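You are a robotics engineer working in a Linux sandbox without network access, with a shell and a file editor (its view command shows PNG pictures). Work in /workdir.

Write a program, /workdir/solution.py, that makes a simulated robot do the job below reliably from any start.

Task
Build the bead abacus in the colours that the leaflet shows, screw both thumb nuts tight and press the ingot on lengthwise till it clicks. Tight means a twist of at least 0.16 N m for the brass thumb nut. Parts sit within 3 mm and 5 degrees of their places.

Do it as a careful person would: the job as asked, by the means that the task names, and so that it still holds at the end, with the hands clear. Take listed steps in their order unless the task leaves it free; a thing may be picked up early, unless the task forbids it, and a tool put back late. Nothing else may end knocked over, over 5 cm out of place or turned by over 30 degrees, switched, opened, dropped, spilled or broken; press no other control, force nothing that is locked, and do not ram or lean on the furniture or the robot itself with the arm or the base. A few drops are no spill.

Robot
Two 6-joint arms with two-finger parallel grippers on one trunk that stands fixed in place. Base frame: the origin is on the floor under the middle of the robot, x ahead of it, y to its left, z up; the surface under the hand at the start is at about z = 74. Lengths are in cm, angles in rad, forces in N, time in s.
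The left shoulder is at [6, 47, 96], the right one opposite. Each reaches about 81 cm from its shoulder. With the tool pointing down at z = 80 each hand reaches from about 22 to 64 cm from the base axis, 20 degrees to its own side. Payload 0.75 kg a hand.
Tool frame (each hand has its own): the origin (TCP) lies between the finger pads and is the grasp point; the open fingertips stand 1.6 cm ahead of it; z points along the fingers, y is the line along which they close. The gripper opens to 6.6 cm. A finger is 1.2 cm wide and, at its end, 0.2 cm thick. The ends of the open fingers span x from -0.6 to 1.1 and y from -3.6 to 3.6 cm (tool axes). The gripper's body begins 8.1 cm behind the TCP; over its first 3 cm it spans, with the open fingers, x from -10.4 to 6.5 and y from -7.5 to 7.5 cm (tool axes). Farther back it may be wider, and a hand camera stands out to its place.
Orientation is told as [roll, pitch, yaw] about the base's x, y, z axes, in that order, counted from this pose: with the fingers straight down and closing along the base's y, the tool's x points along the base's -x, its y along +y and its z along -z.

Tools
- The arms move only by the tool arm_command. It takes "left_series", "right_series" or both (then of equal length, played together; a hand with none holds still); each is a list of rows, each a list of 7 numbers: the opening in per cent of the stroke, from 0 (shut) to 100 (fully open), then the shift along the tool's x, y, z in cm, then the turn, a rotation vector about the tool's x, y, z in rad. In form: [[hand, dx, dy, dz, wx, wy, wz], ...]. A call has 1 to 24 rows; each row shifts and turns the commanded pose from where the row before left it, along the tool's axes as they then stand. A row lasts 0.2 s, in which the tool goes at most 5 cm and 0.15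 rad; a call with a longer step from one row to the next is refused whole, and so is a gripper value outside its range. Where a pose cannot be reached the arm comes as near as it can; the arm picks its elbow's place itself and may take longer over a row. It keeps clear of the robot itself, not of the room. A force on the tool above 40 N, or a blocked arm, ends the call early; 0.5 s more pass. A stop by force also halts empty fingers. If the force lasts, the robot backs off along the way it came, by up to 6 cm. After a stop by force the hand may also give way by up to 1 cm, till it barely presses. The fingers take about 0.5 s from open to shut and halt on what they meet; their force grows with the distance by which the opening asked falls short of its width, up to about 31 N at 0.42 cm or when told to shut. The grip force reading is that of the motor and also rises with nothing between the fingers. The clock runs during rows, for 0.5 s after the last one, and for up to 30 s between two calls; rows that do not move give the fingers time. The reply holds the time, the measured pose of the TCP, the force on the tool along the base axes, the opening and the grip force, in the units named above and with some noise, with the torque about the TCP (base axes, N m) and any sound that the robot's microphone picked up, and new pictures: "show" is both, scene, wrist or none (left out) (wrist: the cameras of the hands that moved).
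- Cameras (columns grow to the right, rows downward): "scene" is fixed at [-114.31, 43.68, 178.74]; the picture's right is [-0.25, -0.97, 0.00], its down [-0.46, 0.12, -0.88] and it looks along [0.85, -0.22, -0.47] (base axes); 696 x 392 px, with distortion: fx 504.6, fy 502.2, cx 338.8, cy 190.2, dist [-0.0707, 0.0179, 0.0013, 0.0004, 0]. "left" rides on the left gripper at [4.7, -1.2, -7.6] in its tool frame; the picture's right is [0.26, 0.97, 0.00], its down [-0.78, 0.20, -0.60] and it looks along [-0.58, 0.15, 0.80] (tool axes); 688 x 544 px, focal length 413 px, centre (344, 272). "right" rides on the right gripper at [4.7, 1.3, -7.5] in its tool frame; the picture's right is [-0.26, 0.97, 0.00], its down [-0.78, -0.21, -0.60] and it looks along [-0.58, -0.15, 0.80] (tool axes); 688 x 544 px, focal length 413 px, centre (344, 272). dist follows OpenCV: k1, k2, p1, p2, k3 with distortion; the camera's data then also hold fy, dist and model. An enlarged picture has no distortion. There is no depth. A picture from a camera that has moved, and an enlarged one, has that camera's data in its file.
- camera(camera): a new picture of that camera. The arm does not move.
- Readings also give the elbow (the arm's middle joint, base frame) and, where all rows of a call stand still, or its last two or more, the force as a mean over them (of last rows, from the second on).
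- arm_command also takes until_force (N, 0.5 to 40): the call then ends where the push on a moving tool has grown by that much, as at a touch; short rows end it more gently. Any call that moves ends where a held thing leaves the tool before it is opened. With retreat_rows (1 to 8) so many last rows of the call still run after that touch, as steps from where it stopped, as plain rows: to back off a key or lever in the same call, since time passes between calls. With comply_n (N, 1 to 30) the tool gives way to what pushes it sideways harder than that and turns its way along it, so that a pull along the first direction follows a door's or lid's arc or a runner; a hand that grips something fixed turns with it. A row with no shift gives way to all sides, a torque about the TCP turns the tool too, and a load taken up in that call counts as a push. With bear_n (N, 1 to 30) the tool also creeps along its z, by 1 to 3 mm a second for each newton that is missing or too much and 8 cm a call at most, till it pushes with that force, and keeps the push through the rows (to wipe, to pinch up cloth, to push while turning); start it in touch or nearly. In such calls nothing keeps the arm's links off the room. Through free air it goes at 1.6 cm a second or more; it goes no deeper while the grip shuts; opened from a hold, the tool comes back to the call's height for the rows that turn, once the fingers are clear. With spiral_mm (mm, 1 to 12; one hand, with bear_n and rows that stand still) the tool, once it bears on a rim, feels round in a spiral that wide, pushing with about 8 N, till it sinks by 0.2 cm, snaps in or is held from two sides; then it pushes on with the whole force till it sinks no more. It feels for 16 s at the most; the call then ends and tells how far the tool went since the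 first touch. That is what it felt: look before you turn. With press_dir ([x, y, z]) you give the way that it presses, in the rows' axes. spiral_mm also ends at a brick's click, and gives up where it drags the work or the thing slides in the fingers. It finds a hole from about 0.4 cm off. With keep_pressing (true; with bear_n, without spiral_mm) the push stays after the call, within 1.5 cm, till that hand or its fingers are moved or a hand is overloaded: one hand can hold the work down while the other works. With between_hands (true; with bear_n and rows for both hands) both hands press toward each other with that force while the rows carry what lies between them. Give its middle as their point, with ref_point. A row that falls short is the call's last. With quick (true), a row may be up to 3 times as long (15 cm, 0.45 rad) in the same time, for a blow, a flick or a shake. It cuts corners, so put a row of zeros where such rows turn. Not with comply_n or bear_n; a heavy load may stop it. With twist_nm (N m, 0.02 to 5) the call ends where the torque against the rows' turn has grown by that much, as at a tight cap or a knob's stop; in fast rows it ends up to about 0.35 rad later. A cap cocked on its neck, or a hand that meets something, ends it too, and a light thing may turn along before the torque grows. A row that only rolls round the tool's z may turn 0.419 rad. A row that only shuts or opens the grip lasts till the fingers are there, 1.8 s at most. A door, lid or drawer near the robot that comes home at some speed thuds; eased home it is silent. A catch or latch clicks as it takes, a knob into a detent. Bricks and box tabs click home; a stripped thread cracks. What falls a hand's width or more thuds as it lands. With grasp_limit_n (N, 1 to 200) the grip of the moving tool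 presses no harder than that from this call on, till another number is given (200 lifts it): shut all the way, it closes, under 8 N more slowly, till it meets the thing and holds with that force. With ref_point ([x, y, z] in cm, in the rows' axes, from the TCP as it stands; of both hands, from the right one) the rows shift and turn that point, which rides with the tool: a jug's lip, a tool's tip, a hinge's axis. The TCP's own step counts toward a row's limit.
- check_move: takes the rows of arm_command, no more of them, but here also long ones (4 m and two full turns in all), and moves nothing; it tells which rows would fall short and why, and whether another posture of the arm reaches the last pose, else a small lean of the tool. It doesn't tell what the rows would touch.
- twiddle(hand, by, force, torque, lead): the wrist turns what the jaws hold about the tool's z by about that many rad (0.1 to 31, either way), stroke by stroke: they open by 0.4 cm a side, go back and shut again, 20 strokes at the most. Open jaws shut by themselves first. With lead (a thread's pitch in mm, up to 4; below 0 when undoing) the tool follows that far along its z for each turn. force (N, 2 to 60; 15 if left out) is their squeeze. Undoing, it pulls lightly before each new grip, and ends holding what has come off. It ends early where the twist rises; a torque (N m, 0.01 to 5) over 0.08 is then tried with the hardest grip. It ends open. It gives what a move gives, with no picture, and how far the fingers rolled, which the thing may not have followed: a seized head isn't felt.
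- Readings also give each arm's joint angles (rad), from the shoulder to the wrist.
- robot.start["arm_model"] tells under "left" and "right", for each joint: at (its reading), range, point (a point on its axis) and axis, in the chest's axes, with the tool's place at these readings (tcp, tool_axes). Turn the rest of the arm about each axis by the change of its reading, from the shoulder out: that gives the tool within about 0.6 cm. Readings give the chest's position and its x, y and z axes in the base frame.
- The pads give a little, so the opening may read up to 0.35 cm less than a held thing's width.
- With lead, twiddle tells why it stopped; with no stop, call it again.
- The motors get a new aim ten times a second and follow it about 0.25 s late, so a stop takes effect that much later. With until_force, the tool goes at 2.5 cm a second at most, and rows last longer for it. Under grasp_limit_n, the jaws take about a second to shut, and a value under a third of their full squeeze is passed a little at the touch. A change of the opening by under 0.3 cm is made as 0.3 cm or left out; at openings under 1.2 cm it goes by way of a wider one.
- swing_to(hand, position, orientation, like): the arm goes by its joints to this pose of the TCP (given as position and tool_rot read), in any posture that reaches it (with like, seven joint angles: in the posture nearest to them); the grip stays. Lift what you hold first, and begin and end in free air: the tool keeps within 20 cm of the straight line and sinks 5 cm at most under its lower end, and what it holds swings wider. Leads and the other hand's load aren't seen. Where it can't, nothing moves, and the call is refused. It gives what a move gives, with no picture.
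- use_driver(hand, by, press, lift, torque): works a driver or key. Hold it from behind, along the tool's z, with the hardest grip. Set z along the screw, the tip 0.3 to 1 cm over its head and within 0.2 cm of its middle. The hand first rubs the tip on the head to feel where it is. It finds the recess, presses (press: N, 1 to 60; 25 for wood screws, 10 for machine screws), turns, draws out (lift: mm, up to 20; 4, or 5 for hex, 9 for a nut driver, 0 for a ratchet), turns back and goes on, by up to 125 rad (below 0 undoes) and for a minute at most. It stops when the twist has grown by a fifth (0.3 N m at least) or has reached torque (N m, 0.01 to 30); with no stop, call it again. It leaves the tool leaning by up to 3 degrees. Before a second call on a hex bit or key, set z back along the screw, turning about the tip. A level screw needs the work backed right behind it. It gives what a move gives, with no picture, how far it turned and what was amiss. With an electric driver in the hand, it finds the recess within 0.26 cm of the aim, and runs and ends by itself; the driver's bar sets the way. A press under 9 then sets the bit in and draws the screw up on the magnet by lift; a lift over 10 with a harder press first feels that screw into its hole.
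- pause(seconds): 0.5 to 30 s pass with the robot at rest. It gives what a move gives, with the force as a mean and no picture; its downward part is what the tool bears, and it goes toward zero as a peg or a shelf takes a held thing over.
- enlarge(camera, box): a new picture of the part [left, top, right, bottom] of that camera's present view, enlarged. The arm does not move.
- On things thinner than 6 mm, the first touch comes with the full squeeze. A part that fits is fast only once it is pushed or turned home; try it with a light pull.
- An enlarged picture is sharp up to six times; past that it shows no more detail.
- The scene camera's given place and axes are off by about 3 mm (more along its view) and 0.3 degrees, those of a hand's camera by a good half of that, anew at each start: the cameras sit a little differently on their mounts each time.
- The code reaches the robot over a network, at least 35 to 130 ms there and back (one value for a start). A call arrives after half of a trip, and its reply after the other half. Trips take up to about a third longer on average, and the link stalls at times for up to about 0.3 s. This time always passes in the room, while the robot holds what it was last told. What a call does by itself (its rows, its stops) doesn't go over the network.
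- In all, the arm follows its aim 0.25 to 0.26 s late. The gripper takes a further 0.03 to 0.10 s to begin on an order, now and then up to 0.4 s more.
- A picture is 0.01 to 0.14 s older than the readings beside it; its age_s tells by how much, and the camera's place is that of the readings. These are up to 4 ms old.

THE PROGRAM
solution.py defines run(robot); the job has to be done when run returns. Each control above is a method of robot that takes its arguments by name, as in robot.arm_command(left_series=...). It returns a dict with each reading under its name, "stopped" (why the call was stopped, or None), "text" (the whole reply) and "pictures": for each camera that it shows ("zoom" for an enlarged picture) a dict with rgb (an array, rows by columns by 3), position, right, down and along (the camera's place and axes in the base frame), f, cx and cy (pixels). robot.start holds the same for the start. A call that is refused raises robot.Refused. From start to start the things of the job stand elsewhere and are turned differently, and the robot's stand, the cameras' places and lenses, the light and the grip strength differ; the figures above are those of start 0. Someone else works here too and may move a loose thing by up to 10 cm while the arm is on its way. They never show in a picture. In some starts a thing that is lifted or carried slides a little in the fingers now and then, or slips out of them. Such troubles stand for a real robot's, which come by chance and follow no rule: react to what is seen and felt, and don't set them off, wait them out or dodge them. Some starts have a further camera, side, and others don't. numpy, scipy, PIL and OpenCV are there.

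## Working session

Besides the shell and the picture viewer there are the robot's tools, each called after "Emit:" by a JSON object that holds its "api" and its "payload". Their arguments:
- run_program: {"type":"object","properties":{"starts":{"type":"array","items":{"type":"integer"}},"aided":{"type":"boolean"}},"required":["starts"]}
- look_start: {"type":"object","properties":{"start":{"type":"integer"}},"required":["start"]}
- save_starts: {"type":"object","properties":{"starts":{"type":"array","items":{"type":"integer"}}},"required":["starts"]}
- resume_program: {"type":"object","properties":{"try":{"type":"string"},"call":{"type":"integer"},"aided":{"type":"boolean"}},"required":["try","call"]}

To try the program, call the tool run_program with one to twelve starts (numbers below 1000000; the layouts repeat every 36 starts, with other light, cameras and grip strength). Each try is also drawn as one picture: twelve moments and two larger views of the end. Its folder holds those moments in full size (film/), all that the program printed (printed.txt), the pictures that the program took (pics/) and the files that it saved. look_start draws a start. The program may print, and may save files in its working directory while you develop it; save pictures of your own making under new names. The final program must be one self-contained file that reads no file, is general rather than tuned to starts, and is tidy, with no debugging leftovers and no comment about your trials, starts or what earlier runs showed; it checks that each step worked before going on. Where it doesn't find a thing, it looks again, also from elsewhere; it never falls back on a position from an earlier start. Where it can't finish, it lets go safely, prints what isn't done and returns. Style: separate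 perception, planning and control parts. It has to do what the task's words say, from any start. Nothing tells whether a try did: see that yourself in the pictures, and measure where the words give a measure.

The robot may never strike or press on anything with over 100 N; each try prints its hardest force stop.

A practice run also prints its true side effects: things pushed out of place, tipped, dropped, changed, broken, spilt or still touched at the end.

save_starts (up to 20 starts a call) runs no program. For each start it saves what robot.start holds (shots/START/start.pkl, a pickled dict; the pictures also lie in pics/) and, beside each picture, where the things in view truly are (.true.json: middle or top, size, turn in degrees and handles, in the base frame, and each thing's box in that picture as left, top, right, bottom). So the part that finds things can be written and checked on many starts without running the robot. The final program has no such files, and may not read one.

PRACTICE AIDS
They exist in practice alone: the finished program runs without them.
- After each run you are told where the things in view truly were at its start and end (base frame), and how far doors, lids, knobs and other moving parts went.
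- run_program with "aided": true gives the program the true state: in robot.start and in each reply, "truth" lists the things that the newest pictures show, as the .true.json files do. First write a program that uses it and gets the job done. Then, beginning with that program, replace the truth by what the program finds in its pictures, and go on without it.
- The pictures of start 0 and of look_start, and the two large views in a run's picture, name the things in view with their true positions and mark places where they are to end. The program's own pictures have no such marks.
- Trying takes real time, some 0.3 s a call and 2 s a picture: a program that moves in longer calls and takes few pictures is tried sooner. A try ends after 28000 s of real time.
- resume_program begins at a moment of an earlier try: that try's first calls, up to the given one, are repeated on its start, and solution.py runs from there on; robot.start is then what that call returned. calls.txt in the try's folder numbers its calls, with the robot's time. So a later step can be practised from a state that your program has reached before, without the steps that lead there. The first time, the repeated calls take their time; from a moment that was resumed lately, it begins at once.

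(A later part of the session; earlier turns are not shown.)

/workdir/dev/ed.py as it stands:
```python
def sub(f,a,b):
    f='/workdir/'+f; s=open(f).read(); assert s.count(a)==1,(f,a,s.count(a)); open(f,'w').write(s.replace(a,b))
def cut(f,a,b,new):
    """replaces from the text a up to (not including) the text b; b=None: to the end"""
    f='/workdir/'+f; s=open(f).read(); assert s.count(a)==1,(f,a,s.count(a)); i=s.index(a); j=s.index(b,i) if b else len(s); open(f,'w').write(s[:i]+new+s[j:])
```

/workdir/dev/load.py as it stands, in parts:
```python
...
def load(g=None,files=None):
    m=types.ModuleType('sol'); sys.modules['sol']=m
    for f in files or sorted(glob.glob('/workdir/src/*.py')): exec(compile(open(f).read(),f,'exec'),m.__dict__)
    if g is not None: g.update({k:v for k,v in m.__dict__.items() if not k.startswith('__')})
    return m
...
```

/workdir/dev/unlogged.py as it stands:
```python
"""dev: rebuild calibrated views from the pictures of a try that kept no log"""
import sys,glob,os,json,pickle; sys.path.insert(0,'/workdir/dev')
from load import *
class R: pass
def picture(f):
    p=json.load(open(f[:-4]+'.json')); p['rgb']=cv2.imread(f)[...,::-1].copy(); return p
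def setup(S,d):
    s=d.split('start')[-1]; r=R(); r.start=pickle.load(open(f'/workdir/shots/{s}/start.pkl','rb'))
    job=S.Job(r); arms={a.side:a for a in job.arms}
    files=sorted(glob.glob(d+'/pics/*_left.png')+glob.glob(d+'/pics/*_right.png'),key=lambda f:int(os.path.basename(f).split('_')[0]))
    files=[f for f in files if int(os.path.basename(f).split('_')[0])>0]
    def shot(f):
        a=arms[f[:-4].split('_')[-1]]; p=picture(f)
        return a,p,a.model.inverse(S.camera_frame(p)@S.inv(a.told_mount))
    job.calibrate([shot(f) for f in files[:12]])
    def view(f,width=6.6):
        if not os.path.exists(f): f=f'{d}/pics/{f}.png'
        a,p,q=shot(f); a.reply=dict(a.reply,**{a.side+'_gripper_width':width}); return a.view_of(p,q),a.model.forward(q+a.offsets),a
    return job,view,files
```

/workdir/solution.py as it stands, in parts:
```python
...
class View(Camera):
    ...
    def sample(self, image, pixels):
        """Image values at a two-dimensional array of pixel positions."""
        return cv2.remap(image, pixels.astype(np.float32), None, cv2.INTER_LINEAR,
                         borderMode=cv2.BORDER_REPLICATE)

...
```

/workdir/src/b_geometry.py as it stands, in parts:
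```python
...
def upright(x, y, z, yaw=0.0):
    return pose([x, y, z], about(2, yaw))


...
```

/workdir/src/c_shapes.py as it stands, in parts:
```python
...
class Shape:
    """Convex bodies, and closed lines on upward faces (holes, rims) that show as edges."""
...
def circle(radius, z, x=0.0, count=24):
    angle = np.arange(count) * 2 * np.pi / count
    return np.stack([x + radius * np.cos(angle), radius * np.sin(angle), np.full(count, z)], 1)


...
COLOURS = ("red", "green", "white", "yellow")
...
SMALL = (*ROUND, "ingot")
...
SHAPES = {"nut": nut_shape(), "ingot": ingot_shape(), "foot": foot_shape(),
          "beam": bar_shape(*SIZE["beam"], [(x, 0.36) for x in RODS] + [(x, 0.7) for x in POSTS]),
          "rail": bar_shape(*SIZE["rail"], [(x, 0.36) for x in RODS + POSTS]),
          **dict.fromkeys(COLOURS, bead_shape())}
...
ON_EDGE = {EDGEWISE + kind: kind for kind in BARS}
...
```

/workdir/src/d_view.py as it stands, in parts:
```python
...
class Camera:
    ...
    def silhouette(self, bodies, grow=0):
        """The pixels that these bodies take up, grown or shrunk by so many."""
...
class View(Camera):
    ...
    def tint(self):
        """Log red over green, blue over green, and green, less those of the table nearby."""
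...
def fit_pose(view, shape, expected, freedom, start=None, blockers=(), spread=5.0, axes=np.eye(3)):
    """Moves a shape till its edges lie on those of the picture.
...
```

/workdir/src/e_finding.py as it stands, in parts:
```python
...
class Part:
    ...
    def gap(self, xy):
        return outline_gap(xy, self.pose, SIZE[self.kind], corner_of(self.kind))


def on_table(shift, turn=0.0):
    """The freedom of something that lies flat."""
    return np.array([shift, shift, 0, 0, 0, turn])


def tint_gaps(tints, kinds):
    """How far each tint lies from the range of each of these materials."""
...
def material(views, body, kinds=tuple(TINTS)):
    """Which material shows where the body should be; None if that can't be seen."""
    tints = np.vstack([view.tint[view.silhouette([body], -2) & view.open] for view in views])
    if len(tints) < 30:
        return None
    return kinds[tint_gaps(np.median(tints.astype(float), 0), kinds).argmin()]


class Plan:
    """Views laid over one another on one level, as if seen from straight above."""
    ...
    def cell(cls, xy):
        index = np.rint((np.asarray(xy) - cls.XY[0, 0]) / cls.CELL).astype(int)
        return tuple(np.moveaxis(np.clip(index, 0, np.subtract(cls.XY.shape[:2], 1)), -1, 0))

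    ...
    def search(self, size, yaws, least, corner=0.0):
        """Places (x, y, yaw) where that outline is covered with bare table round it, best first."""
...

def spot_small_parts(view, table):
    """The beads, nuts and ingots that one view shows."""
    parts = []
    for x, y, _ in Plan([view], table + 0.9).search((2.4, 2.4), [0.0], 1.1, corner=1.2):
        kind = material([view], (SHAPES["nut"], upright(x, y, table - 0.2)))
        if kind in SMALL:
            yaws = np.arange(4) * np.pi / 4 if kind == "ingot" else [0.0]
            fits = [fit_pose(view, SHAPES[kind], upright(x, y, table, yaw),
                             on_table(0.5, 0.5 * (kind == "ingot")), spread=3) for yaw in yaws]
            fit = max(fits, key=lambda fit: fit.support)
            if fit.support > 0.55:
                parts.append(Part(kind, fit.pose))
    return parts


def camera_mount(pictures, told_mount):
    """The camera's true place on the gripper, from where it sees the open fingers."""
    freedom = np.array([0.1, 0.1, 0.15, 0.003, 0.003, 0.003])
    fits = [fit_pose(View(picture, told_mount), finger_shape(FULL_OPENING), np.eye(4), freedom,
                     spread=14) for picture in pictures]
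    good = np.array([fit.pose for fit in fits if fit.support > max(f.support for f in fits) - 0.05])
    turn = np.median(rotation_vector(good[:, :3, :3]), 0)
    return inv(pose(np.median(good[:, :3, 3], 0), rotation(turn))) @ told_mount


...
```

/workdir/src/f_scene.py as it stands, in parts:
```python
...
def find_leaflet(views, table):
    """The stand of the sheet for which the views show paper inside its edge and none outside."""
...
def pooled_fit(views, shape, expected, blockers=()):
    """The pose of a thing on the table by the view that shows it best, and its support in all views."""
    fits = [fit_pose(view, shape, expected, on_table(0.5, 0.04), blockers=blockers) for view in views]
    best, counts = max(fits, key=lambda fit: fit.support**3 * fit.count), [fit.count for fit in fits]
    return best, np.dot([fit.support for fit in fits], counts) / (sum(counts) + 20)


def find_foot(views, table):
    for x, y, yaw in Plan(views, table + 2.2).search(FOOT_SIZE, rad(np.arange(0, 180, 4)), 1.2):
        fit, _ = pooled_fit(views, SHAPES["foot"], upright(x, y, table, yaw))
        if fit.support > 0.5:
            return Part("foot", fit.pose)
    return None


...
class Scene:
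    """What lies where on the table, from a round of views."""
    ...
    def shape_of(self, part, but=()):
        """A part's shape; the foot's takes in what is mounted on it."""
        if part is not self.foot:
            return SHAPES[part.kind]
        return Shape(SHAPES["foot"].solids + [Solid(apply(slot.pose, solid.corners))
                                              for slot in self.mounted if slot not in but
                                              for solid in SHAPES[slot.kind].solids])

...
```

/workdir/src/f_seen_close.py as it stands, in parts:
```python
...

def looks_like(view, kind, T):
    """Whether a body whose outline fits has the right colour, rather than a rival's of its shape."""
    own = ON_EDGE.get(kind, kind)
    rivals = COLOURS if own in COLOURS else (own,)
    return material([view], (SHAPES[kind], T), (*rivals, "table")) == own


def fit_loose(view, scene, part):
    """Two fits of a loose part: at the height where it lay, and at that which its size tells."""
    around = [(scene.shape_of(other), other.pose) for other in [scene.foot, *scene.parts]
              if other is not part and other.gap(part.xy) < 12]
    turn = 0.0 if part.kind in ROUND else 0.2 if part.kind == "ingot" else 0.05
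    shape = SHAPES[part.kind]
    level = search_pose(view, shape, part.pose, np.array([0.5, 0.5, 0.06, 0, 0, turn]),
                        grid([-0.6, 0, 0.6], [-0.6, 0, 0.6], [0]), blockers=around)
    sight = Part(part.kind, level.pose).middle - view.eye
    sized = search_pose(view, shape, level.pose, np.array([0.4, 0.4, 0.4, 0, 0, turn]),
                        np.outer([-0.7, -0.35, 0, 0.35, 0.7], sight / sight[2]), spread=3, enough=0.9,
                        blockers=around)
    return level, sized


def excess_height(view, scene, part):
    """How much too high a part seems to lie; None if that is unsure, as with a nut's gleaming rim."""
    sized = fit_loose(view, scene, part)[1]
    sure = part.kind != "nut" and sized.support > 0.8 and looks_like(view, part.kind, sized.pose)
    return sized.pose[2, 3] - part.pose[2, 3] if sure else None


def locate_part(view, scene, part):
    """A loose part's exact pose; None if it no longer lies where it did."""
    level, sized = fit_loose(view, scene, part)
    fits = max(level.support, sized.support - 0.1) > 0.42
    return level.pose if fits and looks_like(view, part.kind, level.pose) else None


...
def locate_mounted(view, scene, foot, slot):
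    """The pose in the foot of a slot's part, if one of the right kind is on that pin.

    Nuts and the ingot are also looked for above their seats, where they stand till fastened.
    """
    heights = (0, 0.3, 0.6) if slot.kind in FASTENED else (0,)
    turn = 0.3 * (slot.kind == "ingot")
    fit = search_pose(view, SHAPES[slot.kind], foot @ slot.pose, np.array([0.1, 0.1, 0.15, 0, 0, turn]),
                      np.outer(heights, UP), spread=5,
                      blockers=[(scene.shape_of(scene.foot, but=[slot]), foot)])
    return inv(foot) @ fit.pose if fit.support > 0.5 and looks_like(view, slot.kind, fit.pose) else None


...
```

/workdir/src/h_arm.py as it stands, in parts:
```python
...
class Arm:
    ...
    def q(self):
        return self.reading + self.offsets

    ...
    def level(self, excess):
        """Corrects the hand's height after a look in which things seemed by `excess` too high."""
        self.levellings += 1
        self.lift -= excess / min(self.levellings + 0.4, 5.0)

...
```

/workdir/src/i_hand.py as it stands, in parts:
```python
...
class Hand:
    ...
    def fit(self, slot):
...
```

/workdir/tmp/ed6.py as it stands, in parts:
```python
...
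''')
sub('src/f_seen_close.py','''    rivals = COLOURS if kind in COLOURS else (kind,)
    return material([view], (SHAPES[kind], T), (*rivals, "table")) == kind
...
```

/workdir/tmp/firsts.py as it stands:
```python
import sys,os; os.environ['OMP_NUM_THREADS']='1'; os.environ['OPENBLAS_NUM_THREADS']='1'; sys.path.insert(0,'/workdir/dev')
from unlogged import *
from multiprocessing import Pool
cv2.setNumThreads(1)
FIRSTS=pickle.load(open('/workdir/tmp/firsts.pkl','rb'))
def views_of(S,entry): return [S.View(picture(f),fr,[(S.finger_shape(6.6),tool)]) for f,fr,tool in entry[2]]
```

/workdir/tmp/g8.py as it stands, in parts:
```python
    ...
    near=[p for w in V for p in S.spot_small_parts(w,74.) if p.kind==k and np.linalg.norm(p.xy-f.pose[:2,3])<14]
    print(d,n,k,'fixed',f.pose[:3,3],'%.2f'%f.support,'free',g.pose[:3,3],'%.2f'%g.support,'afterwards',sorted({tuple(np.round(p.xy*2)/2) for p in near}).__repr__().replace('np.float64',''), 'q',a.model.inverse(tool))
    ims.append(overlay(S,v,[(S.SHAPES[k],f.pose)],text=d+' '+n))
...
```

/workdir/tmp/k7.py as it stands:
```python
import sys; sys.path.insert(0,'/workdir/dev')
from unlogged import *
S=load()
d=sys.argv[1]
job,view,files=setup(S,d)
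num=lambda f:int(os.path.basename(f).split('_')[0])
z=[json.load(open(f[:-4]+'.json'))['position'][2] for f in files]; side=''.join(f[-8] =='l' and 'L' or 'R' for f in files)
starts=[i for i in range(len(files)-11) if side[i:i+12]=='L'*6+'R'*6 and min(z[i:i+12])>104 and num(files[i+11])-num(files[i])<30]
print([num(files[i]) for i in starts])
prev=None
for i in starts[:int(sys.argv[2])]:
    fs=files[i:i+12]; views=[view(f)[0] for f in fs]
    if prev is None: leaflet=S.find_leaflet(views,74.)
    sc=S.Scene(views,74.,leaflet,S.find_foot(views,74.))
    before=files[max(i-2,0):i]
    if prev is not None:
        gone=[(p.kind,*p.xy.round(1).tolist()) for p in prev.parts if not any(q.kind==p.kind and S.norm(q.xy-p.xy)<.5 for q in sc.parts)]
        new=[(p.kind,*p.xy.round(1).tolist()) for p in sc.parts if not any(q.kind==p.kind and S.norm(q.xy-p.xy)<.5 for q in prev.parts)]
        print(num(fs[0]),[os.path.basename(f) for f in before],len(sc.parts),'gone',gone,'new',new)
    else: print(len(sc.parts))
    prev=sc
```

View /workdir/tmp/m.png

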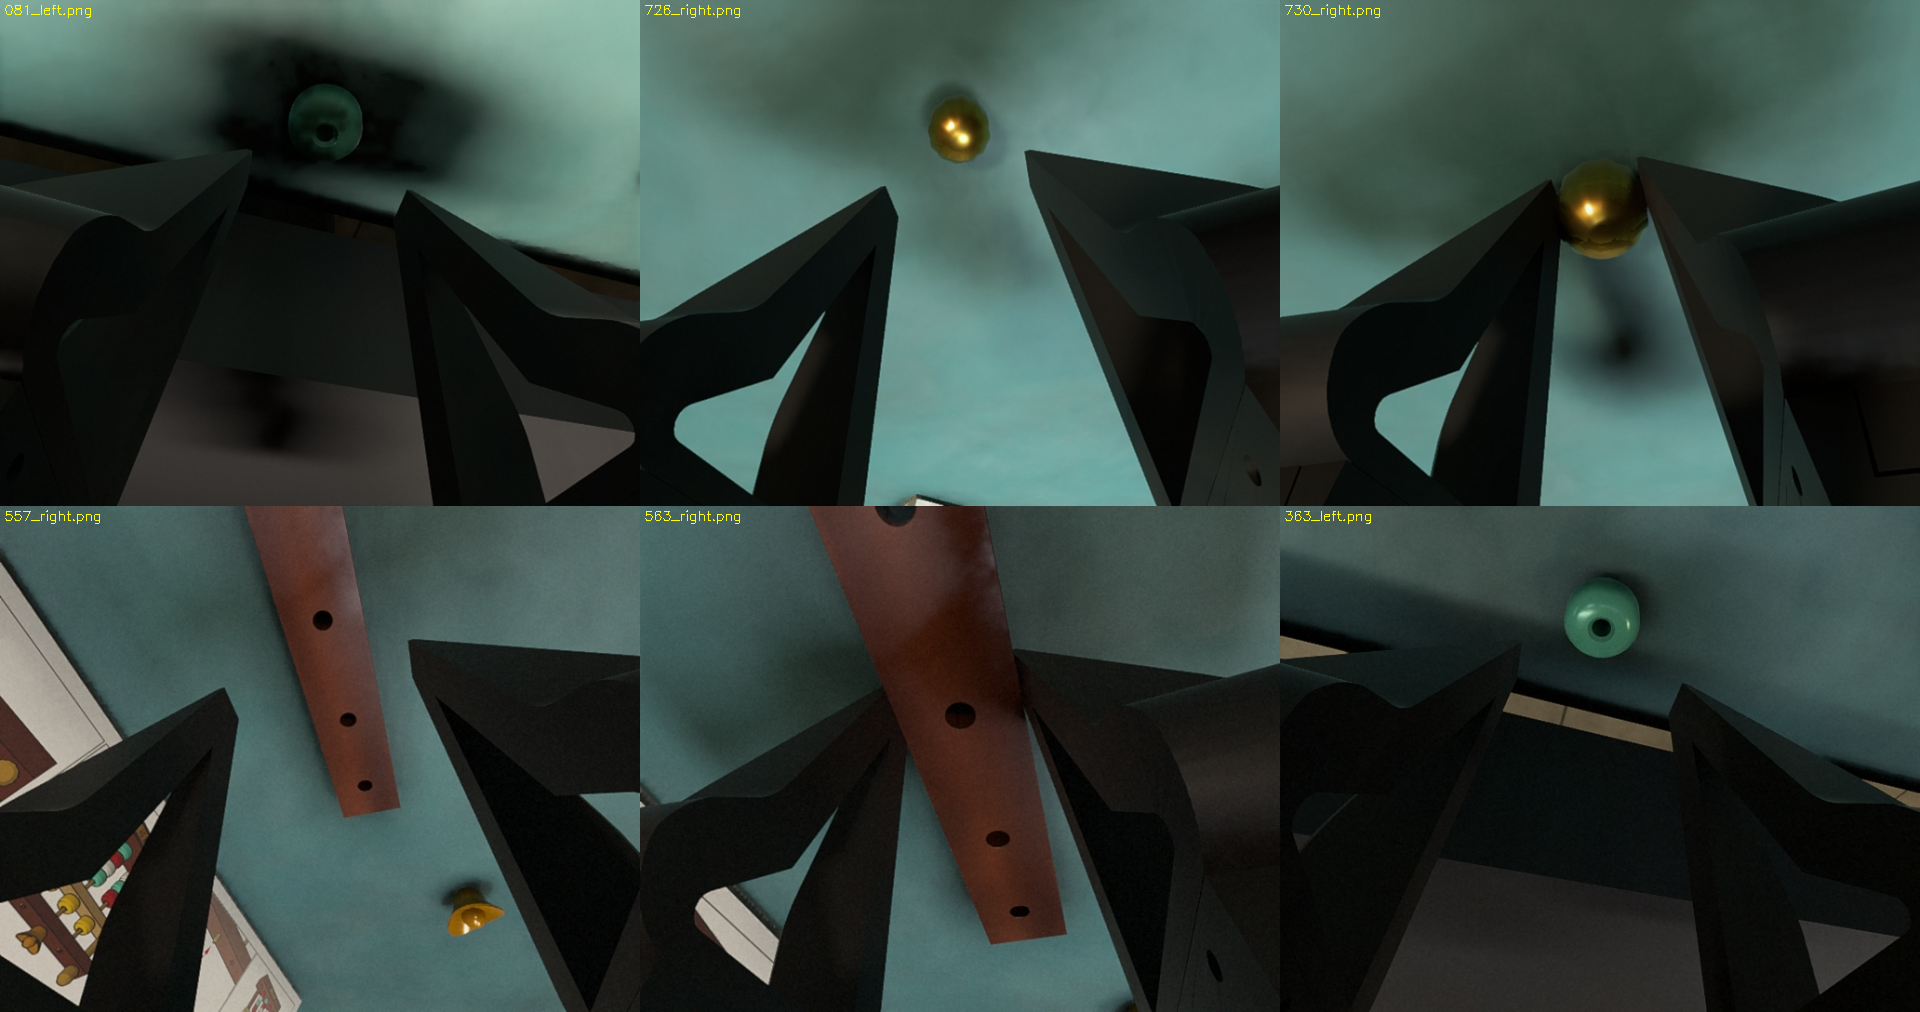

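```bash
cd /workdir && cat dev/ed.py; cat dev/tracer.py | head -70; grep -n -i "inspect\|mounted" runs/036_start540184/trace.txt | head -14 | cut -c1-200; grep -n "^COLOURS\|^FASTENED\|^SMALL\|^BARS\|^ROUND\|^ON_EDGE" src/*.py
```

```text
def sub(f,a,b):
    f='/workdir/'+f; s=open(f).read(); assert s.count(a)==1,(f,a,s.count(a)); open(f,'w').write(s.replace(a,b))
def cut(f,a,b,new):
    """replaces from the text a up to (not including) the text b; b=None: to the end"""
    f='/workdir/'+f; s=open(f).read(); assert s.count(a)==1,(f,a,s.count(a)); i=s.index(a); j=s.index(b,i) if b else len(s); open(f,'w').write(s[:i]+new+s[j:])
"""dev only: logs what the program measures and decides"""
import numpy as np,time,traceback
def install(S,tap,out):
    def say(*a): print('%4d %6.1f'%(tap.n,state['t']()),*a,file=out,flush=True)
    def tm():
        return state['last']
    state={'t':tm,'last':0.,'fit':None,'nfit':0,'cum':0}
    def clock():
        r=tap.last
        if isinstance(r,dict) and 'time_s' in r:
            state['last']=r['time_s']
            if r is not state.get('r') and any(w in r['text'] for w in ('short','could not','near as','itself')): print('%4d %6.1f NOTE'%(tap.n,r['time_s']),r['text'][:200].replace('\n',' / '),file=out)
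            state['r']=r
    def v(a,n=2): return '['+' '.join('%.*f'%(n,x) for x in np.ravel(a))+']'
    def delta(T,E): return v(T[:3,3]-E[:3,3])+v(np.degrees(S.rotation_vector(T[:3,:3]@E[:3,:3].T)),1)
    def wrap(owner,name,after=None,before=None):
        f=getattr(owner,name)
        def g(*a,**k):
            clock(); c=before(*a,**k) if before else None
            try: r=f(*a,**k)
            except S.Setback as e:
                clock()
                if not getattr(e,'told',0) and not isinstance(e,S.Resisted): e.told=1; say('!!!! SETBACK in',name,':',e)
                raise
            clock()
            if after: after(r,c,*a,**k)
            return r
        setattr(owner,name,g)
    def fitted(r,c,view,shape,expected,*a,**k): state['fit']=r; state['nfit']+=1
    wrap(S,'fit_pose',fitted)
    def sp(r,c,*a,**k): state['fit']=r
    wrap(S,'search_pose',sp)
    def fs(): f=state['fit']; n=state['nfit']; state['nfit']=0; return 'sup %.2f n %d%s'%(f.support,f.count,' x%d'%n if n>1 else '')
    def zero(*a,**k): state['nfit']=0
    def truth(name,T,h):
        r=tap.last; l=[t for t in r.get('truth',[]) if name in t['name']] if isinstance(r,dict) else []
        if not l or T is None: return ''
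        c=S.apply(T,[0,0,h/2]); t=min(l,key=lambda t:np.linalg.norm(c-t['centre']))
        return '' if np.linalg.norm(c-t['centre'])>3 else ' -true'+v(c-t['centre'])+(' tilt %d'%t['tilt'] if t['tilt']>1 else '')
    nm=lambda k:'bead' if k in S.COLOURS else k
    wrap(S,'locate_part',lambda r,c,view,scene,part:say('  part',part.kind,fs(),'NONE' if r is None else delta(r,part.pose),truth(nm(part.kind),r,S.SIZE[part.kind][2])),zero)
    wrap(S,'locate_foot',lambda r,c,view,scene,*a,**k:say('  foot',fs(),'NONE' if r is None else delta(r,scene.foot.pose),truth('foot',r,17.4)),zero)
    wrap(S,'locate_held',lambda r,c,view,tool,part:say('  held',fs(),'NONE' if r is None else v(r[:3,3])+' d'+delta(r,part.pose)+truth(nm(part.kind),tool@r,S.SIZE[part.kind][2])),zero)
    wrap(S,'locate_mounted',lambda r,c,view,scene,foot,slot,**k:say('  mounted',slot.kind,fs(),'NONE' if r is None else delta(r,slot.pose)),zero)
    wrap(S,'locate_nut',lambda r,c,view,e:say('  nut',fs(),'NONE' if r is None else delta(r,e)+' intool'+v((np.linalg.inv(view.blockers[0][1])@r)[:3,3])),zero)
    wrap(S,'stayed_put',lambda r,c,b,a,*x:say('  CAUGHT' if not r else '  MISS loose','rise %.2f'%(a.eye[2]-b.eye[2])))
    def tw0(arm,t,p): state['cum0']=arm.rolled; return arm.pose
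    def tw(r,c,arm,t,p): state['cum']+=arm.rolled-state['cum0']; say('  TIGHTEN %.3f'%t,r,'CUM %.2f w %.2f tw %.2f F %.1f z %.2f'%(state['cum'],arm.width,arm.reply[arm.side+'_moment'][2],arm.push,arm.pose[2,3]),'drift',v((S.apply(arm.pose,p)-S.apply(c,p))@arm.pose[:3,:3]))
    wrap(S.Arm,'twist_up',tw,tw0); wrap(S.Hand,'start_nut',None,lambda *a,**k:state.update(cum=0))
    wrap(S,'read_leaflet',lambda r,c,*a:say('leaflet',[x and ''.join(y[0] for y in x) for x in r]))
    wrap(S.Arm,'aim',lambda r,c,arm,*a,**k:say('  aim off %.2f in %d lean %.1f'%(r,tap.n-c,np.degrees(S.lean_of(arm.pose)))),lambda *a,**k:tap.n)
    wrap(S.Arm,'sink',lambda r,c,arm,d,*a:say('  sink %.2f ->'%d,v(arm.pose[:3,3]-c),'F %.1f'%arm.push),lambda arm,*a:arm.pose[:3,3])
    wrap(S.Arm,'press',lambda r,c,arm,f,over:say('  press F %.1f'%arm.push,v(arm.pose[:2,3]-over),'z %.2f'%arm.pose[2,3],arm.sounds[-20:]))
    wrap(S.Arm,'roll',lambda r,c,arm,angle,**k:(state.update(cum=state['cum']+(angle if arm.opening==0 else 0)),say('  roll %.3f at %.3f tw %.2f F %.1f w %.2f'%(angle,arm.rolled,arm.reply[arm.side+'_moment'][2],arm.push,arm.width),v(arm.pose[:3,3]))))
    wrap(S.Arm,'grip',lambda r,c,arm,o:o==0 and say('  grip w %.2f'%arm.width))
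    wrap(S.Hand,'settle',lambda r,c,h,tool,point,**k:say('  settle in %d'%(tap.n-c),v(S.apply(h.arm.pose,point)-S.apply(tool,point))),lambda *a,**k:tap.n)
    wrap(S.Hand,'travel',lambda r,c,h,tool:say('  travel',v(tool[:3,3],0),'err',v(h.arm.pose[:3,3]-tool[:3,3],1),'%.1fs'%(state['last']-c)),lambda *a:state['last'])
    wrap(S.Hand,'perform',None,lambda h,t:say('TASK',h.arm.side,t.part.kind,v(t.part.xy,1),'tilt %.0f'%np.degrees(S.lean_of(t.tool)),'cost %.1f'%t.cost,'slot '+v(t.slot.pose[[0,2],3],1) if t.slot else 'to '+v(t.goal[:2,3],0)))
    wrap(S.Hand,'thread',lambda r,c,h,slot,foot:say('  thread','MISS' if r is None else 'depth %.2f'%(S.tip_of(slot)-h.height_in(r))))
    for n in ('refasten','pick','set_down','fit','finish','slide_down','snap','screw','take_nut'):
        if hasattr(S.Hand,n): wrap(S.Hand,n)
    wrap(S.Job,'survey',lambda r,c,j:say('SURVEY rounds',j.rounds,'foot',v(j.scene.foot.xy,1),'%.0f'%np.degrees(S.yaw_of(j.scene.foot.pose)),dict(S.Counter(p.kind for p in j.scene.parts)),'mounted',len(j.scene.mounted)))
    wrap(S.Job,'inspect',lambda r,c,j,slots:say('SEEN',len(r),'of',len(slots),'seated',sum(S.is_seated(*i) for i in r.items())))
    wrap(S.Job,'calibrate',lambda r,c,j,shots:say('CAL',j.calibrated,*[v(np.degrees(a.offsets),1)+v((np.linalg.inv(a.told_mount)@a.mount)[:3,3]) for a in j.arms]))
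    wrap(S.Job,'attempt')
    return say
2:  31   51.0 SURVEY rounds 1 foot [46.0 -4.5] 85 {'rail': 1, 'beam': 1, 'nut': 2, 'green': 4, 'white': 3, 'red': 5, 'yellow': 3, 'ingot': 1} mounted 0
23:  86  159.7 SURVEY rounds 2 foot [45.9 -4.5] 85 {'rail': 1, 'beam': 1, 'red': 5, 'yellow': 3, 'ingot': 1, 'green': 4, 'nut': 2, 'white': 3} mounted 0
42: 141  272.8 SURVEY rounds 3 foot [27.9 -0.1] 100 {'rail': 1, 'beam': 1, 'nut': 2, 'green': 4, 'white': 3, 'red': 5, 'yellow': 3, 'ingot': 1} mounted 0
99: 201  363.2   mounted red sup 1.00 n 32 [0.01 -0.11 0.09][0.0 -0.0 -0.0]
100: 201  363.2   mounted green sup 0.80 n 35 [0.06 -0.05 0.07][0.0 0.0 -0.0]
101: 201  363.2   mounted red sup 1.00 n 32 [0.06 -0.06 0.06][0.0 0.0 -0.0]
161: 256  446.5   mounted white sup 1.00 n 35 [0.03 -0.03 0.05][0.0 0.0 -0.0]
162: 256  446.5   mounted red sup 1.00 n 35 [-0.01 -0.02 -0.01][0.0 -0.0 -0.0]
163: 256  446.5   mounted white sup 0.97 n 38 [0.06 0.00 0.04][-0.0 0.0 -0.0]
222: 319  536.3   mounted green sup 1.00 n 37 [0.03 -0.01 -0.01][-0.0 0.0 -0.0]
223: 319  536.3   mounted white sup 1.00 n 38 [0.01 0.03 0.00][-0.0 0.0 -0.0]
224: 319  536.3   mounted green sup 1.00 n 37 [-0.00 -0.02 0.03][-0.0 0.0 0.0]
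284: 382  627.3   mounted red sup 1.00 n 35 [-0.05 -0.02 0.01][0.0 -0.0 0.0]
285: 382  627.3   mounted green sup 1.00 n 37 [0.01 0.01 -0.03][-0.0 0.0 -0.0]
src/c_shapes.py:59:COLOURS = ("red", "green", "white", "yellow")
src/c_shapes.py:60:BARS = ("beam", "rail")
src/c_shapes.py:61:ROUND = (*COLOURS, "nut")
src/c_shapes.py:62:SMALL = (*ROUND, "ingot")
src/c_shapes.py:63:FASTENED = ("nut", "ingot")
src/c_shapes.py:107:ON_EDGE = {EDGEWISE + kind: kind for kind in BARS}
src/g_planning.py:474:ROUND_OF_VIEWS = [(29, 16, 106, -8, -19, 6), (33, 38, 108, 19, -25, 34), (55, 30, 113, 106, -40, 15),
```

```bash
cd /workdir && cat runs/03[46]_*/trace.txt | grep "  mounted " | awk '{k=$4; none=($0~/NONE/); n[k]++; if(none){m[k]++; print "NONE",k,$6,$8}} END{for(k in n) print k,n[k],m[k]+0}' | sort | uniq -c | sort -k2,3 | head -60; echo; grep -H "  part .*NONE" runs/03[46]_*/trace.txt | cut -c6-100
```

```text
      1 NONE red 0.05 40
      1 NONE red 0.05 43
      1 NONE red 0.06 36
      1 NONE red 0.07 43
      1 NONE red 0.07 44
      1 NONE red 0.09 43
      1 NONE red 0.11 36
      1 NONE red 0.12 34
      1 NONE red 0.12 43
      1 NONE red 0.14 37
      1 NONE red 0.15 47
      1 NONE red 0.16 37
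      1 NONE red 0.16 44
      1 NONE red 0.16 50
      1 NONE red 0.17 47
      1 NONE red 0.18 38
      1 NONE red 0.19 32
      1 NONE red 0.24 33
      1 NONE red 0.24 37
      1 NONE red 0.25 36
      1 NONE red 0.29 48
      1 NONE red 0.30 37
      1 NONE red 0.32 38
      1 NONE red 0.38 34
      1 NONE red 0.41 51
      2 NONE red 0.19 37
      2 NONE red 0.22 37
      4 NONE red 0.22 36
      1 beam 23 0
      1 green 95 0
      1 ingot 26 0
      1 nut 113 0
      1 rail 23 0
      1 red 151 33
      1 white 72 0
      1 yellow 69 0

034_start18037/trace.txt: 251  460.1   part white sup 0.00 n 0 x14 NONE 
034_start57664/trace.txt:  66  145.9   part red sup 0.00 n 0 x14 NONE 
034_start65526/trace.txt:  36   73.9   part yellow sup 0.00 n 0 x14 NONE 
036_start102785/trace.txt:  48   96.5   part nut sup 0.00 n 0 x14 NONE 
```

```bash
cd /workdir && python3 - <<'E'
import sys; sys.path.insert(0,'dev')
from ed import *
cut('src/e_finding.py','def spot_small_parts(','def camera_mount(','''def fit_small_part(view, kind, place):
    """How a bead, a nut or the ingot best fits the picture near a place on the table."""
    yaws = np.arange(4) * np.pi / 4 if kind == "ingot" else [0.0]
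    freedom = on_table(0.5, 0.5 * (kind == "ingot"))
    return max((fit_pose(view, SHAPES[kind], upright(*place, yaw), freedom, spread=3) for yaw in yaws),
               key=lambda fit: fit.support)


def spot_small_parts(view, table):
    """The beads, nuts and ingots that one view shows."""
    parts = []
    for x, y, _ in Plan([view], table + 0.9).search((2.4, 2.4), [0.0], 1.1, corner=1.2):
        kind = material([view], (SHAPES["nut"], upright(x, y, table - 0.2)))
        if kind == "nut":           # the ingot's shaded stem looks the same, but its bowl doesn't
            bowl = (SHAPES["ingot"], fit_small_part(view, "ingot", (x, y, table)).pose)
            kind = "ingot" if material([view], bowl) == "ingot" else "nut"
        if kind in SMALL and (fit := fit_small_part(view, kind, (x, y, table))).support > 0.55:
            parts.append(Part(kind, fit.pose))
    return parts


''')
cut('src/f_seen_close.py','def looks_like(','def fit_loose(','''def looks_like(view, kind, fit):
    """Whether a body whose outline fits has the right colour, rather than a rival's of its shape.

    In deep shadow any colour is near the table's, so a clear outline overrules that one.
    """
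    own = ON_EDGE.get(kind, kind)
    rivals = (COLOURS if own in COLOURS else (own,)) + ("table",) * (fit.support < 0.8)
    return material([view], (SHAPES[kind], fit.pose), rivals) == own


''')
sub('src/f_seen_close.py','looks_like(view, part.kind, sized.pose)','looks_like(view, part.kind, sized)')
sub('src/f_seen_close.py','looks_like(view, part.kind, level.pose)','looks_like(view, part.kind, level)')
sub('src/f_seen_close.py','looks_like(view, slot.kind, fit.pose)','looks_like(view, slot.kind, fit)')
E
grep -n "looks_like" src/*.py
cat > tmp/k9.py <<'E'
import sys; sys.path.insert(0,'/workdir/dev')
from unlogged import *
S=load()
d='runs/037_start785076'
job,view,files=setup(S,d)
num=lambda f:int(os.path.basename(f).split('_')[0])
for n,kind,xy in ((81,'green',(21.3,-2.8)),(343,'white',(38.9,25.7)),(380,'white',(38.9,25.7)),(499,'green',(33.2,35.8)),(499,'white',(33.2,35.8)),(499,'green',(31,25.3)),(499,'green',(33.2,32))):
    f=[f for f in files if num(f)==n][0]; v=view(f,4.2)[0]
    class sc: foot=S.Part('foot',S.upright(41,0,74,1.57)); parts=[]; shape_of=lambda p:S.SHAPES[p.kind]
    p=S.Part(kind,S.upright(*xy,74)); T=S.locate_part(v,sc,p)
    print(n,kind,T if T is None else T[:2,3],S.excess_height(v,sc,p))
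for first in (90,350,387,923,965,1007):
    views=[view(f)[0] for f in [f for f in files if num(f)>=first][:12]]
    print(first,[p.kind[0] for v in views for p in S.spot_small_parts(v,74.) if S.norm(p.xy-[58.2,-2.1])<3])
E
python3 tmp/k9.py
cat > tmp/k10.py <<'E'
import sys; sys.path.insert(0,'/workdir/tmp')
from firsts import *
from collections import Counter
import time
S=load()
def one(e):
    views=views_of(S,e); t=time.process_time()
    sc=S.Scene(views,74.,S.find_leaflet(views,74.),S.find_foot(views,74.))
    c=Counter(p.kind for p in sc.parts); want=Counter(dict(red=5,green=4,white=3,yellow=3,nut=2,ingot=1,beam=1,rail=1))
    return e[0][5:],dict(want-c),[(p.kind,p.xy.round()) for p in sc.parts if p.kind in c-want],time.process_time()-t
with Pool(2) as p: R=p.map(one,FIRSTS,1)
print(len(R),[r[:3] for r in R if r[1] or r[2]],np.mean([r[3] for r in R]))
E
python3 tmp/k10.py
```

```text
src/f_seen_close.py:17:def looks_like(view, kind, fit):
src/f_seen_close.py:45:    sure = part.kind != "nut" and sized.support > 0.8 and looks_like(view, part.kind, sized)
src/f_seen_close.py:53:    return level.pose if fits and looks_like(view, part.kind, level) else None
src/f_seen_close.py:109:    return inv(foot) @ fit.pose if fit.support > 0.5 and looks_like(view, slot.kind, fit) else None
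38 [] 6.123693520342104Traceback (most recent call last):
  File "/workdir/tmp/k9.py", line 10, in <module>
    p=S.Part(kind,S.upright(*xy,74)); T=S.locate_part(v,sc,p)
                                        ~~~~~~~~~~~~~^^^^^^^^
  File "/workdir/src/f_seen_close.py", line 53, in locate_part
    return level.pose if fits and looks_like(view, part.kind, level) else None
                                  ~~~~~~~~~~^^^^^^^^^^^^^^^^^^^^^^^^
  File "/workdir/src/f_seen_close.py", line 23, in looks_like
    rivals = (COLOURS if own in COLOURS else (own,)) + ("table",) * (fit.support < 0.8)
                                                       ~~~~~~~~~~~^~~~~~~~~~~~~~~~~~~~~
TypeError: can't multiply sequence by non-int of type 'numpy.bool'
```

```bash
cd /workdir && python3 - <<'E'
import sys; sys.path.insert(0,'dev')
from ed import *
sub('src/f_seen_close.py','''    rivals = (COLOURS if own in COLOURS else (own,)) + ("table",) * (fit.support < 0.8)
''','''    rivals = COLOURS if own in COLOURS else (own,)
    if fit.support < 0.8:
        rivals += ("table",)
''')
E
python3 tmp/k9.py; grep -nE '[])] \* \(.*(<|>|==| in | is )' src/*.py | cut -c1-170
```

```text
81 green [21.18 -2.83] 0.13140488013434037
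343 white [38.83 25.74] 0.1534301864517431
380 white [38.86 25.7 ] 0.125555768960524
499 green [33.16 35.86] -0.08967310677691387
499 white None None
499 green None None
499 green None None
90 ['i', 'i', 'i', 'i', 'i', 'i', 'i', 'i', 'i']
350 ['i', 'i', 'i', 'i', 'i', 'i', 'i', 'i', 'n']
387 ['i', 'i', 'i', 'i', 'i', 'i', 'i', 'i', 'i']
923 ['i', 'i', 'i', 'i', 'i', 'i', 'n']
965 ['i', 'i', 'i', 'i', 'i', 'i', 'i', 'i', 'i']
1007 ['i', 'i', 'i', 'i', 'i']
src/g_planning.py:104:            alike = off[..., 0, 0] * (norm(off[..., :3, 3], axis=-1) < 2)
src/g_planning.py:529:    worth = np.repeat([2.0, 0.7, 0.7], len(PIN_TOP)) * (1 + 2 * (marks[:, 0] == slot.pose[0, 3]))
src/h_arm.py:149:            way = np.sign(q - previous) * (np.abs(q - previous) > 0.0015)
src/i_hand.py:71:                self.scene.parts += [task.part] * (task.part is not self.scene.foot)
```

```bash
cd /workdir; cat > tmp/k11.py <<'E'
import sys; sys.path.insert(0,'/workdir/tmp')
from firsts import *
from collections import Counter
S=load()
def one(e):
    views=views_of(S,e); leaflet=S.find_leaflet(views,74.); foot=S.find_foot(views,74.)
    sc=S.Scene(views,74.,leaflet,foot)
    tall=[(sc.shape_of(foot),foot.pose),(S.Shape([S.LEAFLET]),leaflet)]; plan=S.Plan(views,74.9,tall)
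    si=[p for v in views for p in S.spot_small_parts(v,74.)]; out=[]
    for p in sc.parts:
        if p.kind in S.SMALL:
            g=[q for q in si if S.norm(q.xy-p.xy)<1.]; c=Counter(q.kind for q in g)
            cov=plan.covered[S.Plan.cell(p.xy+S.circle(.6,0)[:,:2])].mean()
            out.append((e[0][5:],p.kind,p.xy.round(),c[p.kind],dict(c-Counter({p.kind:99})),cov))
        else:
            f=[S.pooled_fit(views,S.SHAPES[n],p.pose,tall)[1] for n in (p.kind,S.EDGEWISE+p.kind)]
            t=np.median(np.vstack([v.tint[v.silhouette([(S.SHAPES['beam'],p.pose)],-2)&v.open] for v in views]).astype(float),0)
            g=S.tint_gaps(t,tuple(S.TINTS)); o=np.argsort(g)
            out.append((e[0][5:],p.kind,f,g[o[1]]-g[o[0]],list(S.TINTS)[o[1]]))
    ghosts=[(q.kind,q.xy.round(),plan.covered[S.Plan.cell(q.xy+S.circle(.6,0)[:,:2])].mean()) for q in si if all(p.gap(q.xy)>.7 for p in sc.parts)]
    return out,[(e[0][5:],*g) for g in ghosts],S.pooled_fit(views,S.SHAPES['foot'],foot.pose)[0].support
with Pool(2) as p: R=p.map(one,FIRSTS,1)
small=[x for r in R for x in r[0] if x[1] in S.SMALL]; bars=[x for r in R for x in r[0] if x[1] in S.BARS]
print('vote margins',Counter(min(x[3]-max(x[4].values(),default=0),4) for x in small))
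for x in small:
    if x[3]-max(x[4].values(),default=0)<=2 or x[5]<.95: print(*x)
print('bars flat min',sorted(round(x[2][0],2) for x in bars)[:6],'edge-flat max',sorted(round(x[2][1]-x[2][0],2) for x in bars)[-5:],'edge max',sorted(round(x[2][1],2) for x in bars)[-4:])
print('colour margin',[(x[1],round(x[3],1),x[4]) for x in sorted(bars,key=lambda x:x[3])[:6]])
print('ghosts',len([g for r in R for g in r[1]]),[g for r in R for g in r[1] if g[3]>.3])
print('foot',sorted(round(r[2],2) for r in R)[:5])
E
python3 tmp/k11.py | sed 's/np.float64//g; s/array//g' | cut -c1-600
```

```text
vote margins Counter({4: 654, 3: 28, 2: 2})
030_start33900 green [31. 25.] 5 {} 0.875
030_start33900 green [33. 36.] 4 {} 0.9166666666666666
030_start33900 white [ 56. -13.] 2 {} 1.0
030_start22072 ingot [59. -5.] 2 {} 1.0
bars flat min [(0.79), (0.86), (0.87), (0.88), (0.88), (0.88)] edge-flat max [(-0.32), (-0.31), (-0.3), (-0.29), (-0.28)] edge max [(0.62), (0.62), (0.63), (0.65)]
colour margin [('beam', (2.5), 'white'), ('beam', (2.5), 'white'), ('beam', (2.6), 'white'), ('beam', (2.7), 'white'), ('beam', (2.8), 'white'), ('beam', (2.9), 'white')]
ghosts 29 []
foot [(0.77), (0.78), (0.79), (0.8), (0.81)]
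```

```bash
cd /workdir && python3 dev/build.py && python3 dev/lint.py && cp solution.py snap/final_v3c.py && python3 -c "
import random
random.seed(3802)
L=[24]+random.sample([l for l in range(36) if l not in (19,20,21,22,23,24,29,30,31,33,34,35)],11)
print(L,[36*random.randrange(3000,27000)+l for l in L])
"
```

```text
final 2280 lines
unused def run
undefined set()
long lines []
[24, 25, 18, 27, 3, 13, 4, 0, 5, 17, 8, 9] [802644, 937033, 606258, 224559, 474195, 409657, 561136, 802260, 891689, 757673, 316484, 334665]
```

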